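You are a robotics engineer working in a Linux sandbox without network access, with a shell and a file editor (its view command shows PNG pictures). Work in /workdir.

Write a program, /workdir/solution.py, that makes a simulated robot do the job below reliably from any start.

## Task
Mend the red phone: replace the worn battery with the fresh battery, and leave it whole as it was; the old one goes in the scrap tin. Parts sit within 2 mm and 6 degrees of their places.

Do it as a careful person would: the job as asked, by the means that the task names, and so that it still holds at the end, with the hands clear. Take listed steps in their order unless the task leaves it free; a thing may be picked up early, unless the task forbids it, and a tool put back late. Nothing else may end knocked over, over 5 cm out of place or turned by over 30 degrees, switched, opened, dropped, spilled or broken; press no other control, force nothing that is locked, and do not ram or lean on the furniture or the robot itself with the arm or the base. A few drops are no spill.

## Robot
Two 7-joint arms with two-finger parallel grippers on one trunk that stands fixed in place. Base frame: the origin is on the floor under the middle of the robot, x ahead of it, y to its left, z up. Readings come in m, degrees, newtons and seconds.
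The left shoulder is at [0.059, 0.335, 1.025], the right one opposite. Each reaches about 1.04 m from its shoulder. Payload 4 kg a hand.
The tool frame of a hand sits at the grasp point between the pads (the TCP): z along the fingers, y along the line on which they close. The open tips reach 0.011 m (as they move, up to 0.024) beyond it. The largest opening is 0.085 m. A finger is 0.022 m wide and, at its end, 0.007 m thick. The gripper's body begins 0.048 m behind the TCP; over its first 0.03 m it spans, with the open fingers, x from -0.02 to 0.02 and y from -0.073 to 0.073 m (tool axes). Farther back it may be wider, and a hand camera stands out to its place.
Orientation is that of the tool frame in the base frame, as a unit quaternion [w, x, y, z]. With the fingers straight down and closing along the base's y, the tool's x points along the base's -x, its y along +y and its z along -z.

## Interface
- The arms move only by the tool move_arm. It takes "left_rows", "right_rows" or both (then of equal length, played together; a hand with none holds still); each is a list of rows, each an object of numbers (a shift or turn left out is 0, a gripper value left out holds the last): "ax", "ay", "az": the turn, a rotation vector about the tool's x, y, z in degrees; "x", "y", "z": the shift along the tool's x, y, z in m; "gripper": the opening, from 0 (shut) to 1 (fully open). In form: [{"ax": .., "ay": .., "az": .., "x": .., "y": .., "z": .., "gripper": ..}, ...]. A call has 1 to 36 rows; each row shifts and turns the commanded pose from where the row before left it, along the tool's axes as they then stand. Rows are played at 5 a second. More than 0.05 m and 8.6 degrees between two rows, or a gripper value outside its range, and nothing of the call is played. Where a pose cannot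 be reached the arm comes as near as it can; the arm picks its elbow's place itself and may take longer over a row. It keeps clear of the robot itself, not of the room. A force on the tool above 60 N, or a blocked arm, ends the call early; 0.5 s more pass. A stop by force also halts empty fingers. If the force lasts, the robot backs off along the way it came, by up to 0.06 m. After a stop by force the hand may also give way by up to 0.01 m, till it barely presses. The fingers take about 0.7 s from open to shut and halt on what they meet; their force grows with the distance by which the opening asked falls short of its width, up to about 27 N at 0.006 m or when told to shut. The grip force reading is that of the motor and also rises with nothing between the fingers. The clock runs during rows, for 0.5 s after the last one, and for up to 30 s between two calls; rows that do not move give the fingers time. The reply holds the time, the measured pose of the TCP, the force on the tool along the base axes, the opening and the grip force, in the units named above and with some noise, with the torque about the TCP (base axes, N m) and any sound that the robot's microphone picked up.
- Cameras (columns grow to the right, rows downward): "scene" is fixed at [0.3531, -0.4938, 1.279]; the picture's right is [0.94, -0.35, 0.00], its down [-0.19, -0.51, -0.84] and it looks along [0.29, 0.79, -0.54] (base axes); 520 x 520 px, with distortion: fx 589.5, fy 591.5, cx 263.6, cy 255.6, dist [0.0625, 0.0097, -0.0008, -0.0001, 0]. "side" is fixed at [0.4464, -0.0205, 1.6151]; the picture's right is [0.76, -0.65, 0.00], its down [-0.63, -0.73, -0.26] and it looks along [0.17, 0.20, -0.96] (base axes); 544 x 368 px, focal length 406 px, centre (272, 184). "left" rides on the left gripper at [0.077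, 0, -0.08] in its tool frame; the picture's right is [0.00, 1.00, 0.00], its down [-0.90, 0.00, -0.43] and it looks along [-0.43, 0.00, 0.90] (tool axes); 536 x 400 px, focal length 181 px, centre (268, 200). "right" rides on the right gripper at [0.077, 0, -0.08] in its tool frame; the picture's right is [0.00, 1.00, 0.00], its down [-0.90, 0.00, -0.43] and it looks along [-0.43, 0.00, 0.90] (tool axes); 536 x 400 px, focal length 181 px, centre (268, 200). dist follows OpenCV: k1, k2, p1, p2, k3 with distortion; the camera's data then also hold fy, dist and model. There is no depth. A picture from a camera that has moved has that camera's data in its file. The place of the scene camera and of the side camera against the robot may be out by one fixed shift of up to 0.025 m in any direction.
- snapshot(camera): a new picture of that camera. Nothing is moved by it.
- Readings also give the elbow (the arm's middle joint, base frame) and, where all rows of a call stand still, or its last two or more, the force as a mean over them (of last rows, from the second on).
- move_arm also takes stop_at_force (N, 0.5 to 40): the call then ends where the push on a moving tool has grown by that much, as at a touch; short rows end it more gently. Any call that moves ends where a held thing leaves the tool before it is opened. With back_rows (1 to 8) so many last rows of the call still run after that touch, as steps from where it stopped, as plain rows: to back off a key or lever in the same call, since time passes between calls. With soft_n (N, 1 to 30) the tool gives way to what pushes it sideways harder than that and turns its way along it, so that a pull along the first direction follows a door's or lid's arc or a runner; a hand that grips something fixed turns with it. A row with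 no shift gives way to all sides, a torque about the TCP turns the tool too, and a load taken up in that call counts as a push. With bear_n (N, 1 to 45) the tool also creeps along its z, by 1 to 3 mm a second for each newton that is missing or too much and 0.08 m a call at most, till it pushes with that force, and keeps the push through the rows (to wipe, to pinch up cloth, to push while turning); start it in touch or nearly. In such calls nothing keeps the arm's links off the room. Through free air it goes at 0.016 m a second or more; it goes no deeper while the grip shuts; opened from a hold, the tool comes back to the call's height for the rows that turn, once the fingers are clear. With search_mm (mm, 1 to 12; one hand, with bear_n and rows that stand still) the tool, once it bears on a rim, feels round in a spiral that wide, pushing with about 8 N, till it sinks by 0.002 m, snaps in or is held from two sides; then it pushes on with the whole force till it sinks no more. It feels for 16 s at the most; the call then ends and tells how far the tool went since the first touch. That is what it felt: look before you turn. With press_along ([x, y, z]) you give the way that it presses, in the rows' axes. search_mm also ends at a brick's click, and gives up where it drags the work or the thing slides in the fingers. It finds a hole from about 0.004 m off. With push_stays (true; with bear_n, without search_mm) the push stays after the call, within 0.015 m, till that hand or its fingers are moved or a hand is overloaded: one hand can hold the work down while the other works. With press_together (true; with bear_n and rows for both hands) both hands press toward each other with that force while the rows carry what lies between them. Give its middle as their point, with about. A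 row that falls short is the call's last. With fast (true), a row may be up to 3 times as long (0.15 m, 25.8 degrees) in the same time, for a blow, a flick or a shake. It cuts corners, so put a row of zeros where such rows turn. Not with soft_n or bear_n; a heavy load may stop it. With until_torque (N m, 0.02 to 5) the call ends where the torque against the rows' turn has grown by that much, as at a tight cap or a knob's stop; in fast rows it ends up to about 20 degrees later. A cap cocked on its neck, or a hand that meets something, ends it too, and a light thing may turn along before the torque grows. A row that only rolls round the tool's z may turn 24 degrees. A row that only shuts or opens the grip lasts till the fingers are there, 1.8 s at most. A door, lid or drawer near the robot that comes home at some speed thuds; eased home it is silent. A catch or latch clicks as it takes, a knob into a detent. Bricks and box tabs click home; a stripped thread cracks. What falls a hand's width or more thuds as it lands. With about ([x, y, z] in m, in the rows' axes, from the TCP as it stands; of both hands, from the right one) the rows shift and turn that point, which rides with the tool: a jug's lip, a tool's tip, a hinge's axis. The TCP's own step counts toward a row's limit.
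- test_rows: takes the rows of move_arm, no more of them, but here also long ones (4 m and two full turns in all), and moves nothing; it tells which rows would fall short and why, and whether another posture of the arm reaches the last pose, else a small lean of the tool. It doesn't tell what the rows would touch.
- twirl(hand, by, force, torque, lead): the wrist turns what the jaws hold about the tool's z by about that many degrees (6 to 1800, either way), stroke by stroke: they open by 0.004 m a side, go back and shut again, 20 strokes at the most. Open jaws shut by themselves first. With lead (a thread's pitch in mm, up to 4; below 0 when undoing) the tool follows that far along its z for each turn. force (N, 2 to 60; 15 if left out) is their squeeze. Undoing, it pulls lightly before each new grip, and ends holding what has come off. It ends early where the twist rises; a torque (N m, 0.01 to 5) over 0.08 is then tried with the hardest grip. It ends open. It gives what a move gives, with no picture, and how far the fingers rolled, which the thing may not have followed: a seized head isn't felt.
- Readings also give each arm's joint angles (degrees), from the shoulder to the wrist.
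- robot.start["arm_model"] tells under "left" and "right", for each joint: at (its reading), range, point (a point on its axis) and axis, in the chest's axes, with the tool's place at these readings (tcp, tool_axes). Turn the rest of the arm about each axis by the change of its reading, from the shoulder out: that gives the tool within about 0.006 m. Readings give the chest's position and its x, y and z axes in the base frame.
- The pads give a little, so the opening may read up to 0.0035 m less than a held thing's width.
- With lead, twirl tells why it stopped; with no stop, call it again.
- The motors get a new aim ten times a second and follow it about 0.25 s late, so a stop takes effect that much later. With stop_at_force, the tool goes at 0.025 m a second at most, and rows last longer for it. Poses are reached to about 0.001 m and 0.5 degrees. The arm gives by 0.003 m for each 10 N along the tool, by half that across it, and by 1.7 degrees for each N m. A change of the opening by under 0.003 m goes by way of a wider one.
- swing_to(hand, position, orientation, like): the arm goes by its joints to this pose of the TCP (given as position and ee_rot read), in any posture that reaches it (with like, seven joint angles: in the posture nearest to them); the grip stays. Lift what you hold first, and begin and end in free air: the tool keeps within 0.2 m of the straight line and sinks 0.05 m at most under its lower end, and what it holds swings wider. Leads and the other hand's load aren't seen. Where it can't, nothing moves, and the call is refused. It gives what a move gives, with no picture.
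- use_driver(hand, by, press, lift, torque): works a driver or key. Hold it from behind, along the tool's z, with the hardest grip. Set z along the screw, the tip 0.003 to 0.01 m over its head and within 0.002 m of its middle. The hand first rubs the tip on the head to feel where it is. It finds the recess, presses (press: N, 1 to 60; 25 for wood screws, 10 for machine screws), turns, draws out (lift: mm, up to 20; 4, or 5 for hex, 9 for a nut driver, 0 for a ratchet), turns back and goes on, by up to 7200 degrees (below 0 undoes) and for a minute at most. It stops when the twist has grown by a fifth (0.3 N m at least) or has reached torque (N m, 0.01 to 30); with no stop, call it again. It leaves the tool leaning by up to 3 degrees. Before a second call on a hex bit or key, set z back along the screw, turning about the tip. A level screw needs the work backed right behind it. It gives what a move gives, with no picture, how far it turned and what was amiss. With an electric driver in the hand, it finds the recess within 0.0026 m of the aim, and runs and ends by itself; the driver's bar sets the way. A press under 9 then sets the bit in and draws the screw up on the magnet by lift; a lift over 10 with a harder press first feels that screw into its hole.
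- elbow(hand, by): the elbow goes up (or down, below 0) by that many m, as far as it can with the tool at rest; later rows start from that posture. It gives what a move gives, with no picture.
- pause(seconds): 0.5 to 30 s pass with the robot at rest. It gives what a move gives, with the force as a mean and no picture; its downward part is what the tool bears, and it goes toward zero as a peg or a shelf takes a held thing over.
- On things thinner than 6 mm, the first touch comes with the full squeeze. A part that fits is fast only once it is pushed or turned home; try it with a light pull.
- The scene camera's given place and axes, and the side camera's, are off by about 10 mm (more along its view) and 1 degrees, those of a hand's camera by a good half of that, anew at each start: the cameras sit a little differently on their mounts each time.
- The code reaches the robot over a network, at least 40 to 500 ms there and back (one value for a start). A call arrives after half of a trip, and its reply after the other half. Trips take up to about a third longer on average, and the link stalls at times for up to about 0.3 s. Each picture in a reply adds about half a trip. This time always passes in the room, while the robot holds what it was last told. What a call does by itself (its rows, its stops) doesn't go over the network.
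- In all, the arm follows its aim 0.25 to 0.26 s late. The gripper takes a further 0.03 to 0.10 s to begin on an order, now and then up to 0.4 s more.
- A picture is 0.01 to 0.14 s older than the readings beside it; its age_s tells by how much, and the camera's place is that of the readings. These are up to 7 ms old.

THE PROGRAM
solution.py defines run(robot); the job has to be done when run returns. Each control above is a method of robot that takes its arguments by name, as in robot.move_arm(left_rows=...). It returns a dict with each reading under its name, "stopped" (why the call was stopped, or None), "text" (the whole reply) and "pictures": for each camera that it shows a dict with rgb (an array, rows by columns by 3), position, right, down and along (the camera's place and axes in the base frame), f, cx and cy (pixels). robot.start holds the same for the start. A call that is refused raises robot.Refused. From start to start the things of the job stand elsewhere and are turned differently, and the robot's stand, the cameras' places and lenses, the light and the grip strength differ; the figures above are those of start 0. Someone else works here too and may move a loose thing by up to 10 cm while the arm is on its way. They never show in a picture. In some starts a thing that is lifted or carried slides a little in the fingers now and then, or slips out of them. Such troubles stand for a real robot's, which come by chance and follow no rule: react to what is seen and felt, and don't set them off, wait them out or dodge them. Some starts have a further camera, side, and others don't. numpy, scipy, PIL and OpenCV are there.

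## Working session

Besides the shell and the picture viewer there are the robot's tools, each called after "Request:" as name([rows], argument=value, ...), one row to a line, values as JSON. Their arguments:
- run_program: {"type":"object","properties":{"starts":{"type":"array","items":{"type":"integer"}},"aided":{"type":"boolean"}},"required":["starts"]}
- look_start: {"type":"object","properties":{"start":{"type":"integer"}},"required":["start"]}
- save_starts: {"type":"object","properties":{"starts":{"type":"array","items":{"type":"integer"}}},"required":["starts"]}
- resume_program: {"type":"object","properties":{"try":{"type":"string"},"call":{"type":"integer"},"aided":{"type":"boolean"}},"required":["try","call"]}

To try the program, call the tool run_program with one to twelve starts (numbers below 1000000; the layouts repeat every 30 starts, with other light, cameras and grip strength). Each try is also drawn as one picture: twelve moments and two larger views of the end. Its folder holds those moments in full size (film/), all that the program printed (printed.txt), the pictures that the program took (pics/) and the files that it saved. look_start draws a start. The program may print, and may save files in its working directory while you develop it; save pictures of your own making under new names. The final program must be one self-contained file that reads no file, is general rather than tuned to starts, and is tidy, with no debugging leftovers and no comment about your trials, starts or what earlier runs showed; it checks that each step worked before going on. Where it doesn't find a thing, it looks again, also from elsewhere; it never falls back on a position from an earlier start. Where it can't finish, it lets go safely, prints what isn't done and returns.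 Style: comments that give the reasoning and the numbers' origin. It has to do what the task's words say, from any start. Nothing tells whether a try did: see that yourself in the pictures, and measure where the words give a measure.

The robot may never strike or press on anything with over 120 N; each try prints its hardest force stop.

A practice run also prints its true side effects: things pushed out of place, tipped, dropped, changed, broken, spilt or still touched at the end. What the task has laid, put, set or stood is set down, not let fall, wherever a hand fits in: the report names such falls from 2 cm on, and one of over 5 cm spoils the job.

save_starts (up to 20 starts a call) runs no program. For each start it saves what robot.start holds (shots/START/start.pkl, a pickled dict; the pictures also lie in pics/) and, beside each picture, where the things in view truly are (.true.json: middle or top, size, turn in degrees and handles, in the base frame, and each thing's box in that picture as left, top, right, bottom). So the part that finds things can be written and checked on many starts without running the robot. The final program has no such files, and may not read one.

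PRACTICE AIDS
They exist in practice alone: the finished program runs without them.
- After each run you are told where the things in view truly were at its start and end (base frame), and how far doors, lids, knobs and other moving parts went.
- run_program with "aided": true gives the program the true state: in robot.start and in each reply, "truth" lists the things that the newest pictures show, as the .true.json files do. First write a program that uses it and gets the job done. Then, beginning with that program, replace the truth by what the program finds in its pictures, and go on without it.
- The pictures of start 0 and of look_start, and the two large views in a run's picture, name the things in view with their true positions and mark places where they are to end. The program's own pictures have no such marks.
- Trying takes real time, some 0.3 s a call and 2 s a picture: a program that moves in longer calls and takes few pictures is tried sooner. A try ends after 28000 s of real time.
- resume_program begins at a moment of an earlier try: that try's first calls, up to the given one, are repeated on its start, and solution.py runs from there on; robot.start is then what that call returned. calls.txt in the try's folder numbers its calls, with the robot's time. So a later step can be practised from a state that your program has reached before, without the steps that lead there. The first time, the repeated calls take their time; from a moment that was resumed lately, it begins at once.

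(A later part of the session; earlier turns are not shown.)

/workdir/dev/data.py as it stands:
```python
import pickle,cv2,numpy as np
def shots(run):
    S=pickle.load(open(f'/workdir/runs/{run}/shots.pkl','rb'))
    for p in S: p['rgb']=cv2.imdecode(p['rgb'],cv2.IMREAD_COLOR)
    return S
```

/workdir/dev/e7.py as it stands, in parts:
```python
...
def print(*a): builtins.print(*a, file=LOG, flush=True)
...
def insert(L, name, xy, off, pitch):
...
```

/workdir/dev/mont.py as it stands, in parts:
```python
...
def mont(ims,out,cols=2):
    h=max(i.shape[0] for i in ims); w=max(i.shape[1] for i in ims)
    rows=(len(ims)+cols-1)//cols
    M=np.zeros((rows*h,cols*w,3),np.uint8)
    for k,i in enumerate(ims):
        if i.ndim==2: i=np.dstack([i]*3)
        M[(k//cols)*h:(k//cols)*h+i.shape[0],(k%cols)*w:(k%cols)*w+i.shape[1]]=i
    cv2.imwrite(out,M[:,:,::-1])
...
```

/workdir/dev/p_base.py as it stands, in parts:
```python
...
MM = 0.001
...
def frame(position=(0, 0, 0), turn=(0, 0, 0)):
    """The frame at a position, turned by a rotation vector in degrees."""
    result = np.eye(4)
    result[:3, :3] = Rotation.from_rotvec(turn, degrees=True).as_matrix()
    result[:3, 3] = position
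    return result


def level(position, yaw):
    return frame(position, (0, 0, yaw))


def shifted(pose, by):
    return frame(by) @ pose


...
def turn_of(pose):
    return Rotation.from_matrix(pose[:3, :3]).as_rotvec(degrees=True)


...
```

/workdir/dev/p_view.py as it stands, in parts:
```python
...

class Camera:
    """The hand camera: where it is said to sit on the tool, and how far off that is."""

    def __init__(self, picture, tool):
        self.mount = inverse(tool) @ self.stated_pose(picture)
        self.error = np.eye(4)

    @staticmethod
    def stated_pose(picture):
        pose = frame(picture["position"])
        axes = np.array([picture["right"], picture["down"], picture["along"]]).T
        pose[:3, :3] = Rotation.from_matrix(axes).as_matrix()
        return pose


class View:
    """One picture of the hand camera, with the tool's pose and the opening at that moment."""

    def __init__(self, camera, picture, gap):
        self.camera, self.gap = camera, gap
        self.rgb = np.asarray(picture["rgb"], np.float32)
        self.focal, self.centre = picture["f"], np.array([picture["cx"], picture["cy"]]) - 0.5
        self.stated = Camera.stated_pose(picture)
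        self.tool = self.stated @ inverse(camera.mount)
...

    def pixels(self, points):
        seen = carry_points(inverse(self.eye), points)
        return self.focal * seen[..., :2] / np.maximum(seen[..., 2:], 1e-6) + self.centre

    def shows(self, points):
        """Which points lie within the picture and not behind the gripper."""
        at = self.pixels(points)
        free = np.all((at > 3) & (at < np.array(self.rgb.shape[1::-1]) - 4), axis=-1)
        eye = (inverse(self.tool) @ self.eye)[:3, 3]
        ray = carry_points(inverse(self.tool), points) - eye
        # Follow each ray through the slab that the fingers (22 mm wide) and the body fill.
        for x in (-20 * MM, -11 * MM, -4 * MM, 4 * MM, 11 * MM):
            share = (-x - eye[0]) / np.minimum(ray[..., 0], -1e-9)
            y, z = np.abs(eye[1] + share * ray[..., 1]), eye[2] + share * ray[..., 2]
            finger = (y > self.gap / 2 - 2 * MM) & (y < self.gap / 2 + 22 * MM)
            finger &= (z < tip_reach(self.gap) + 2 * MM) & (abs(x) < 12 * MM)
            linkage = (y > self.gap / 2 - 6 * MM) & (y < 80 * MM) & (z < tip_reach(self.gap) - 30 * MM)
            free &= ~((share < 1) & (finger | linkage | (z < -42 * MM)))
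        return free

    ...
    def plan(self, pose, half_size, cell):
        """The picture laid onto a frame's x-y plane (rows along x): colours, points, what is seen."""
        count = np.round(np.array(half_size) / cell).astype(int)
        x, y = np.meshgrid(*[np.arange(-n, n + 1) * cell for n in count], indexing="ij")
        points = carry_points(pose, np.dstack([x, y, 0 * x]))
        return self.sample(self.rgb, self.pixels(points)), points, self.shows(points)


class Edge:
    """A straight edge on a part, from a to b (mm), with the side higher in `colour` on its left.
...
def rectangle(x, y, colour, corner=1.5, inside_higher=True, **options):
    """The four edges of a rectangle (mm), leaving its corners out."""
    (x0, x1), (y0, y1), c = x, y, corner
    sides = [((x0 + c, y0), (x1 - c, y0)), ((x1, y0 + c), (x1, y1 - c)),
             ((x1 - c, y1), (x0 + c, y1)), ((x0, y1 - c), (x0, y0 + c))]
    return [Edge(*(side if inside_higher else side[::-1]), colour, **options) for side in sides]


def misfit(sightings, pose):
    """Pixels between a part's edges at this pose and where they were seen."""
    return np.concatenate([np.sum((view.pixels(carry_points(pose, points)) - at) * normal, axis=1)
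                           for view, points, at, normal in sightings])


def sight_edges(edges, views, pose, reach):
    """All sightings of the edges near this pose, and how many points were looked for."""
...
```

```bash
cd /workdir; for s in 0 4 23 3 17 31; do echo == $s; grep -E '^grasp|   #|LOST|FAILED' runs/012_start$s/log.txt | cut -c1-130; done
```

```text
== 0
grasp red back shell [0.678, 0.05, 0.768] -90.0 0 [0.764, 0.771]
   # 50.3 ['heard: pop'] [0.6775, 0.049, 0.7936] 0.0583
grasp battery strap [0.671, 0.05, 0.767] -90.0 0 [0.764, 0.769]
   # 83.7 ['heard: pop, pop'] [0.6707, 0.0508, 0.795] 0.0528
grasp worn battery [0.671, 0.05, 0.767] -90.0 0 [0.765, 0.769]
grasp fresh battery [0.614, -0.041, 0.754] -96.0 0 [0.752, 0.757]
   # 154.5 ['heard: snap'] [0.6713, 0.0502, 0.7856] 0.0451
   # 156.3 ['heard: pop'] [0.6712, 0.0497, 0.7871] 0.0532
grasp battery strap [0.678, 0.114, 0.743] 0.0 0 [0.74, 0.746]
   # 195.4 ['heard: snap, snap'] [0.6708, 0.0497, 0.7874] 0.0527
grasp red back shell [0.523, 0.054, 0.744] 0.0 0 [0.74, 0.748]
   # 227.9 ['heard: snap'] [0.6778, 0.0501, 0.7855] 0.0586
== 4
grasp red back shell [0.728, 0.15, 0.768] -90.0 0 [0.764, 0.771]
   # 44.8 ['heard: pop, pop'] [0.7271, 0.1491, 0.7945] 0.058
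grasp battery strap [0.721, 0.15, 0.766] -90.0 0 [0.763, 0.769]
grasp worn battery [0.721, 0.15, 0.766] -90.0 0 [0.764, 0.768]
   # 99.7 ['heard: pop'] [0.7203, 0.1498, 0.7969] 0.0453
grasp fresh battery [0.722, 0.051, 0.754] -98.0 0 [0.752, 0.757]
   # 168.8 ['heard: snap'] [0.7205, 0.1501, 0.7871] 0.045
grasp battery strap [0.748, 0.215, 0.743] 0.0 0 [0.74, 0.746]
   # 200.9 ['heard: snap'] [0.7212, 0.1499, 0.7844] 0.053
grasp red back shell [0.635, 0.235, 0.744] -90.0 0 [0.74, 0.748]
   # 229.9 ['heard: snap'] [0.7275, 0.15, 0.7837] 0.0579
== 23
grasp red back shell [0.678, 0.1, 0.768] -90.0 0 [0.764, 0.771]
   # 54.1 ['heard: pop'] [0.6783, 0.0993, 0.7948] 0.0582
grasp battery strap [0.671, 0.1, 0.767] -90.0 0 [0.764, 0.769]
   # 76.3 ['heard: pop'] [0.6714, 0.1004, 0.7962] 0.0531
grasp worn battery [0.671, 0.1, 0.766] -90.0 0 [0.764, 0.768]
   # 95.6 ['heard: pop'] [0.6705, 0.0996, 0.7862] 0.0452
grasp fresh battery [0.729, -0.011, 0.754] -87.0 0 [0.752, 0.757]
   # 132.9 ['heard: snap'] [0.6685, 0.1001, 0.7878] 0.0452
grasp battery strap [0.678, 0.164, 0.743] 0.0 0 [0.74, 0.746]
   # 162.0 ['heard: snap'] [0.6717, 0.1002, 0.7863] 0.0529
grasp red back shell [0.603, 0.014, 0.744] -90.0 0 [0.74, 0.748]
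   # 185.2 ['heard: snap'] [0.6789, 0.1002, 0.7841] 0.0579
== 3
grasp red back shell [0.678, 0.2, 0.768] -90.0 0 [0.764, 0.771]
   # 52.1 ['heard: pop'] [0.6782, 0.2007, 0.7947] 0.0579
grasp battery strap [0.671, 0.2, 0.767] -90.0 0 [0.764, 0.769]
   # 73.2 ['heard: pop'] [0.6709, 0.2002, 0.7948] 0.0527
grasp worn battery [0.671, 0.2, 0.766] -90.0 0 [0.764, 0.768]
   # 93.9 ['heard: pop'] [0.6713, 0.2002, 0.7967] 0.0452
grasp fresh battery [0.706, 0.106, 0.754] -102.0 0 [0.752, 0.757]
   # 128.0 ['heard: snap'] [0.6703, 0.1999, 0.7862] 0.045
grasp battery strap [0.678, 0.264, 0.743] 0.0 0 [0.74, 0.746]
   # 153.9 ['heard: snap'] [0.6708, 0.1999, 0.7859] 0.0532
grasp red back shell [0.543, 0.2, 0.744] 0.0 0 [0.74, 0.748]
   # 176.7 ['heard: snap'] [0.6779, 0.1999, 0.785] 0.0582
== 17
grasp red back shell [0.728, 0.2, 0.768] -90.0 0 [0.764, 0.771]
   # 60.0 ['heard: pop'] [0.7279, 0.2003, 0.7943] 0.0581
grasp battery strap [0.721, 0.2, 0.767] -90.0 0 [0.764, 0.769]
   # 86.6 ['heard: pop'] [0.7212, 0.2, 0.7951] 0.0527
grasp worn battery [0.721, 0.2, 0.766] -90.0 0 [0.764, 0.768]
   # 107.5 ['heard: pop'] [0.7214, 0.2001, 0.7971] 0.045
grasp fresh battery [0.749, 0.113, 0.754] -93.0 0 [0.752, 0.757]
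   # 142.5 ['heard: snap'] [0.72, 0.1999, 0.786] 0.0453
grasp battery strap [0.774, 0.29, 0.743] -90.0 0 [0.74, 0.746]
   # 170.2 ['heard: snap'] [0.7219, 0.2, 0.7856] 0.0526
grasp red back shell [0.624, 0.114, 0.744] -90.0 0 [0.74, 0.748]
   # 197.4 ['heard: snap'] [0.7283, 0.2002, 0.784] 0.0579
== 31
grasp red back shell [0.678, 0.15, 0.768] -90.0 0 [0.764, 0.771]
   # 46.8 ['heard: pop'] [0.6781, 0.15, 0.7946] 0.0581
grasp battery strap [0.671, 0.15, 0.767] -90.0 0 [0.764, 0.769]
   # 75.0 ['heard: pop'] [0.6706, 0.15, 0.796] 0.0526
grasp worn battery [0.671, 0.15, 0.766] -90.0 0 [0.764, 0.768]
   # 102.4 ['heard: pop'] [0.671, 0.1487, 0.7964] 0.0452
grasp fresh battery [0.724, 0.05, 0.754] -88.0 0 [0.752, 0.757]
   # 142.5 ['heard: snap'] [0.6708, 0.1498, 0.7865] 0.0451
grasp battery strap [0.708, 0.24, 0.743] -90.0 0 [0.74, 0.746]
   # 166.8 ['heard: snap'] [0.6704, 0.15, 0.7851] 0.0527
grasp red back shell [0.598, 0.065, 0.744] -90.0 0 [0.74, 0.748]
   # 192.1 ['heard: snap'] [0.6778, 0.1501, 0.7848] 0.0582
```

```bash
cd /workdir; cat > dev/common.py <<'E'
import sys; sys.path.insert(0,'/workdir/dev')
from data import *; from mont import mont
exec(open('/workdir/dev/p_base.py').read()+open('/workdir/dev/p_view.py').read())
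np.set_printoptions(precision=3,suppress=True,linewidth=170)
RUNS=['012_start0','012_start3','012_start4','012_start7','012_start17','012_start23','012_start31','012_start41','011_start12']
def tf(p):
    T=frame(p['tcp']); T[:3,:3]=p['R']; return T
def cal(S):
    cam=Camera(S[0],tf(S[0]))
    V=[View(cam,p,p['gap']) for p in S if p['tag'] in('cal',)]
    ph=S[3]['truth']['red back shell']['centre']
    E=rectangle((-65,65),(-29,29),(1,-1,0),corner=5,z=-0.5,wall=7)
    E=[E[0],E[2],E[3]]+[Edge((65,-24),(65,24),(1,-2,0),z=-0.5,wall=7)]
    pose=level((ph[0],ph[1],0.771),0)
    x=np.zeros(9)
    def st(x):
        cam.error=frame(x[:3]*MM,x[3:6]); return pose@level((x[6]*MM,x[7]*MM,0),x[8])
    for reach in (14,8,4,2,1.5,1.5):
        si,n=sight_edges(E,V,st(x),reach)
        x=least_squares(lambda x:misfit(si,st(x)),x,loss='cauchy',f_scale=reach/4).x
        e=misfit(si,st(x))
    print(x,len(e),n,np.median(np.abs(e)))
    return cam,st(x)
E
cat > /tmp/a.py <<'E'
exec(open('/workdir/dev/common.py').read())
ims=[]
for r in RUNS[:6]:
    S=shots(r); cam,sh=cal(S)
    for tag,dz,half in (('near red back shell',0,(0.075,0.035)),('near battery strap',-0.002,(0.075,0.035)),('near worn battery',-0.003,(0.075,0.035)),('inserted fresh battery',-0.003,(0.075,0.035))):
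        p=[p for p in S if p['tag']==tag][0]
        v=View(cam,p,p['gap'])
        if r in RUNS[:2]: ims.append(v.plan(shifted(sh,(0,0,dz)),half,0.00022)[0][::-1,::-1].clip(0,255).astype(np.uint8))
mont(ims,'/tmp/a.png',4)
E
python3 /tmp/a.py
```

```text
[ 0.598 -4.545  1.413 -0.622 -0.287  0.415 -0.127 -1.051  0.204] 1282 1338 0.21578119291177522
[ 1.367 -4.538  1.679  0.165 -0.315  0.548  1.67   0.125 -0.143] 1239 1336 0.2762491575783784
[-11.217   4.829 -21.635  -0.094  -0.332   0.927  -1.01   -0.135  -0.828] 1262 1334 0.22239545490896107
[  2.357  -1.798 -14.977  -0.071   0.034   0.601   0.127   0.946  -0.143] 1144 1325 0.24918537026602072
[ 4.804 -0.238  5.681 -0.223 -0.51   0.741  0.074  1.197 -0.072] 1251 1330 0.21025089323313334
[-3.891  1.985 11.299  0.087  0.518  0.048 -1.331  0.196 -0.275] 1221 1340 0.30343390861435593
```

View /tmp/a.png

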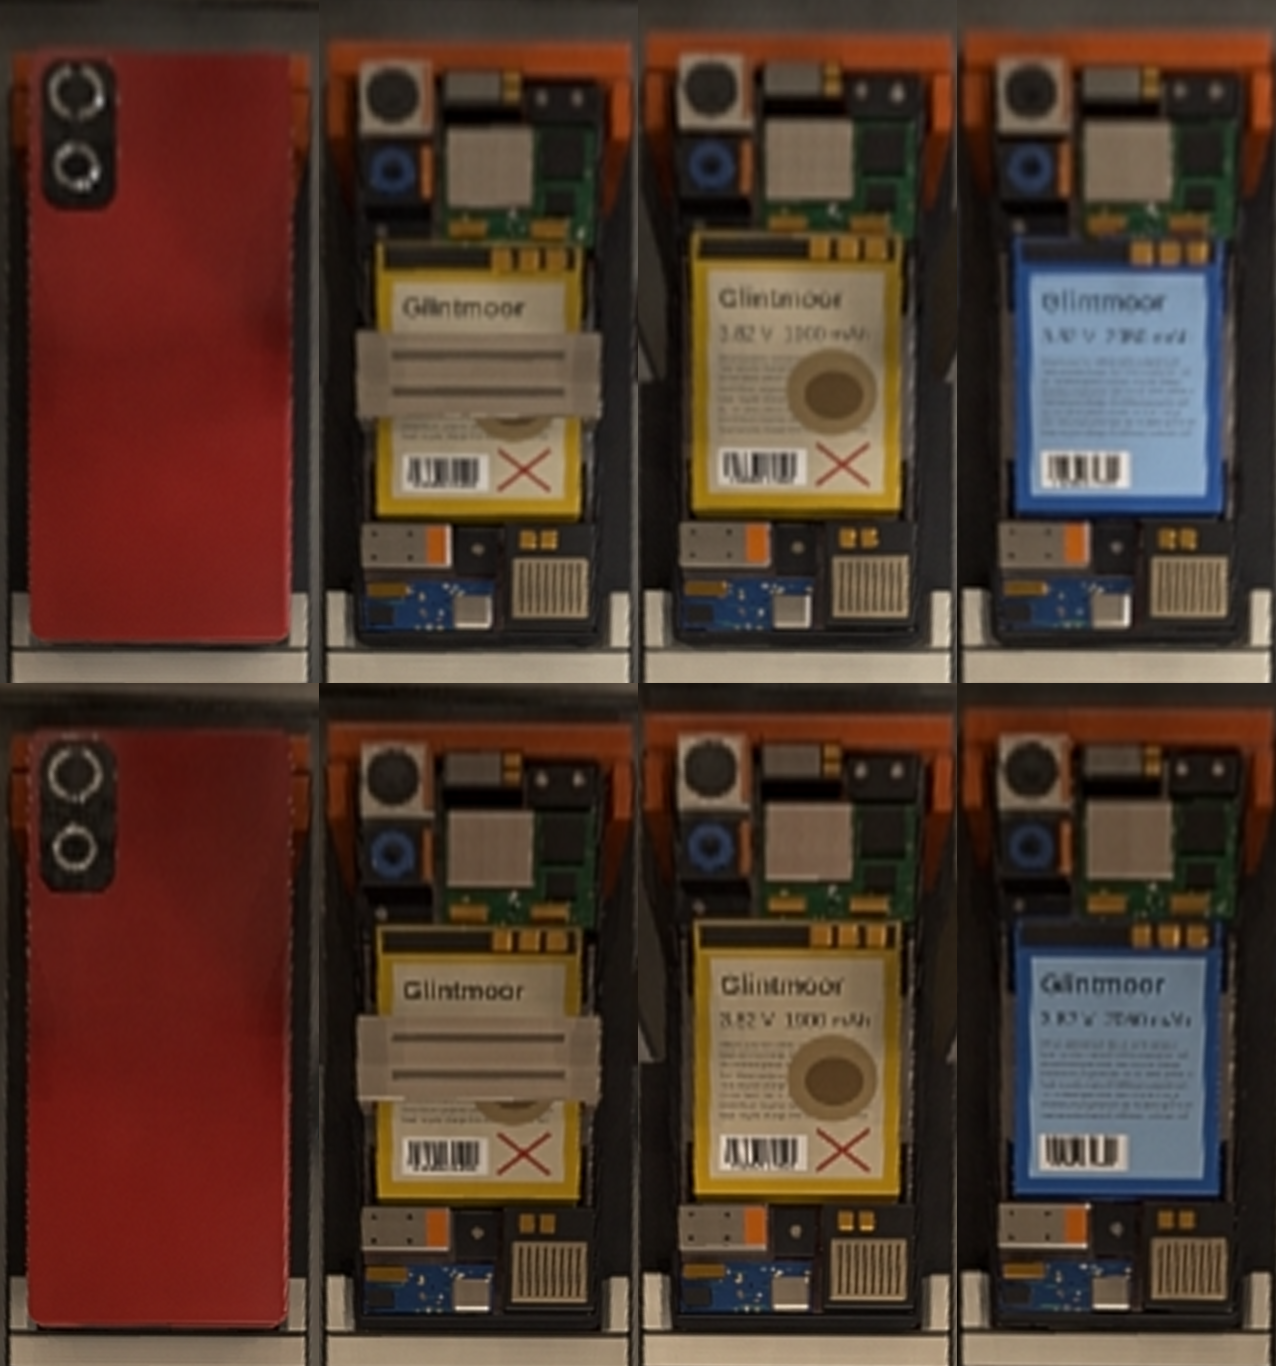

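```bash
cd /workdir; cat > /tmp/a.py <<'E'
exec(open('/workdir/dev/common.py').read())
from collections import defaultdict
D=defaultdict(list)
for r in RUNS:
    S=shots(r)
    A=np.vstack([np.hstack([p['R'][:,:2],np.eye(3)]) for p in S]); y=np.concatenate([np.array(p['position'])-p['tcp']+p['R'][:,2]*0.0795 for p in S])
    x=least_squares(lambda x:(A@x-y)*1000,np.zeros(5),loss='cauchy',f_scale=0.2).x
    e=(A@x-y).reshape(-1,3)*1000
    rot=np.array([turn_of(inverse(tf(S[0]))@Camera.stated_pose(S[0]))-turn_of(inverse(tf(p))@Camera.stated_pose(p)) for p in S])
    print(r,x*1000,np.median(np.abs(e),0),rot.std(0),S[0]['f'],S[0]['cx'],S[0]['cy'],S[0]['rgb'].shape,turn_of(inverse(tf(S[0]))@Camera.stated_pose(S[0])))
    for p,ee in zip(S,e): D[p['tag'].split()[0]].append(np.linalg.norm(ee))
for k,v in D.items(): print(k,np.percentile(v,[50,90,100]))
print(S[5]['text'][:600]); print({k:v for k,v in S[5].items() if k not in('rgb','truth','text')})
E
python3 /tmp/a.py
```

```text
012_start0 [76.847 -0.073 -0.459 -0.875  0.242] [0.118 0.163 0.142] [0.048 0.068 0.05 ] 181.0 268.0 200.0 (400, 536, 3) [-19.953 -19.966  88.318]
012_start3 [76.962 -0.116  0.996 -0.055  0.247] [0.135 0.139 0.153] [0.136 0.061 0.043] 181.0 268.0 200.0 (400, 536, 3) [-20.134 -20.082  88.291]
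012_start4 [74.119  0.011 -0.704  0.264 -5.594] [0.14  0.125 0.11 ] [0.056 0.055 0.051] 181.0 268.0 200.0 (400, 536, 3) [-19.907 -20.051  88.282]
012_start7 [75.928  0.012 -0.395  0.804 -1.882] [0.133 0.098 0.121] [0.064 0.054 0.048] 181.0 268.0 200.0 (400, 536, 3) [-19.94  -19.912  88.368]
012_start17 [76.893 -0.064  0.082  0.896  0.337] [0.12  0.126 0.157] [0.053 0.066 0.033] 181.0 268.0 200.0 (400, 536, 3) [-20.031 -19.915  88.298]
012_start23 [76.951 -0.014 -0.781  0.173  0.268] [0.125 0.12  0.093] [0.051 0.078 0.048] 181.0 268.0 200.0 (400, 536, 3) [-20.071 -19.927  88.421]
012_start31 [76.696 -0.163 -0.4    0.847  0.305] [0.104 0.185 0.2  ] [0.049 0.064 0.046] 181.0 268.0 200.0 (400, 536, 3) [-19.885 -20.088  88.456]
012_start41 [76.959 -0.021 -0.638  0.315  0.267] [0.104 0.097 0.117] [0.043 0.054 0.039] 181.0 268.0 200.0 (400, 536, 3) [-19.98  -19.985  88.368]
011_start12 [76.884  0.039 -1.003 -0.104  0.289] [0.095 0.129 0.177] [0.056 0.049 0.036] 181.0 268.0 200.0 (400, 536, 3) [-20.006 -20.033  88.382]
start [0.153 0.356 0.545]
swung [0.334 0.383 0.415]
survey [0.296 0.427 0.472]
cal [0.312 0.455 0.748]
hover [0.307 0.553 1.087]
near [0.286 0.491 1.115]
gripped [0.266 0.403 0.532]
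lifted [0.411 0.696 0.876]
over [0.294 0.52  0.599]
down [0.287 0.37  0.417]
laid [0.377 0.566 0.837]
align [0.289 0.588 0.703]
in [0.248 0.452 0.649]
inserted [0.469 1.124 1.769]
extra [0.498 0.498 0.498]
lost [0.209 0.347 0.415]
taken
{'position': array([0.605, 0.074, 0.894]), 'right': array([-0.34 ,  0.941,  0.001]), 'down': array([0.849, 0.306, 0.432]), 'along': array([ 0.406,  0.147, -0.902]), 'f': 181.0, 'cx': 268.0, 'cy': 200.0, 'age_s': 0.023, 'tag': 'cal', 'tcp': array([0.679, 0.1  , 0.815]), 'R': array([[-0.94 , -0.341, -0.   ],
       [-0.341,  0.94 ,  0.002],
       [-0.   ,  0.002, -1.   ]]), 'gap': 0.0848, 'held': None, 't': 15.1}
```

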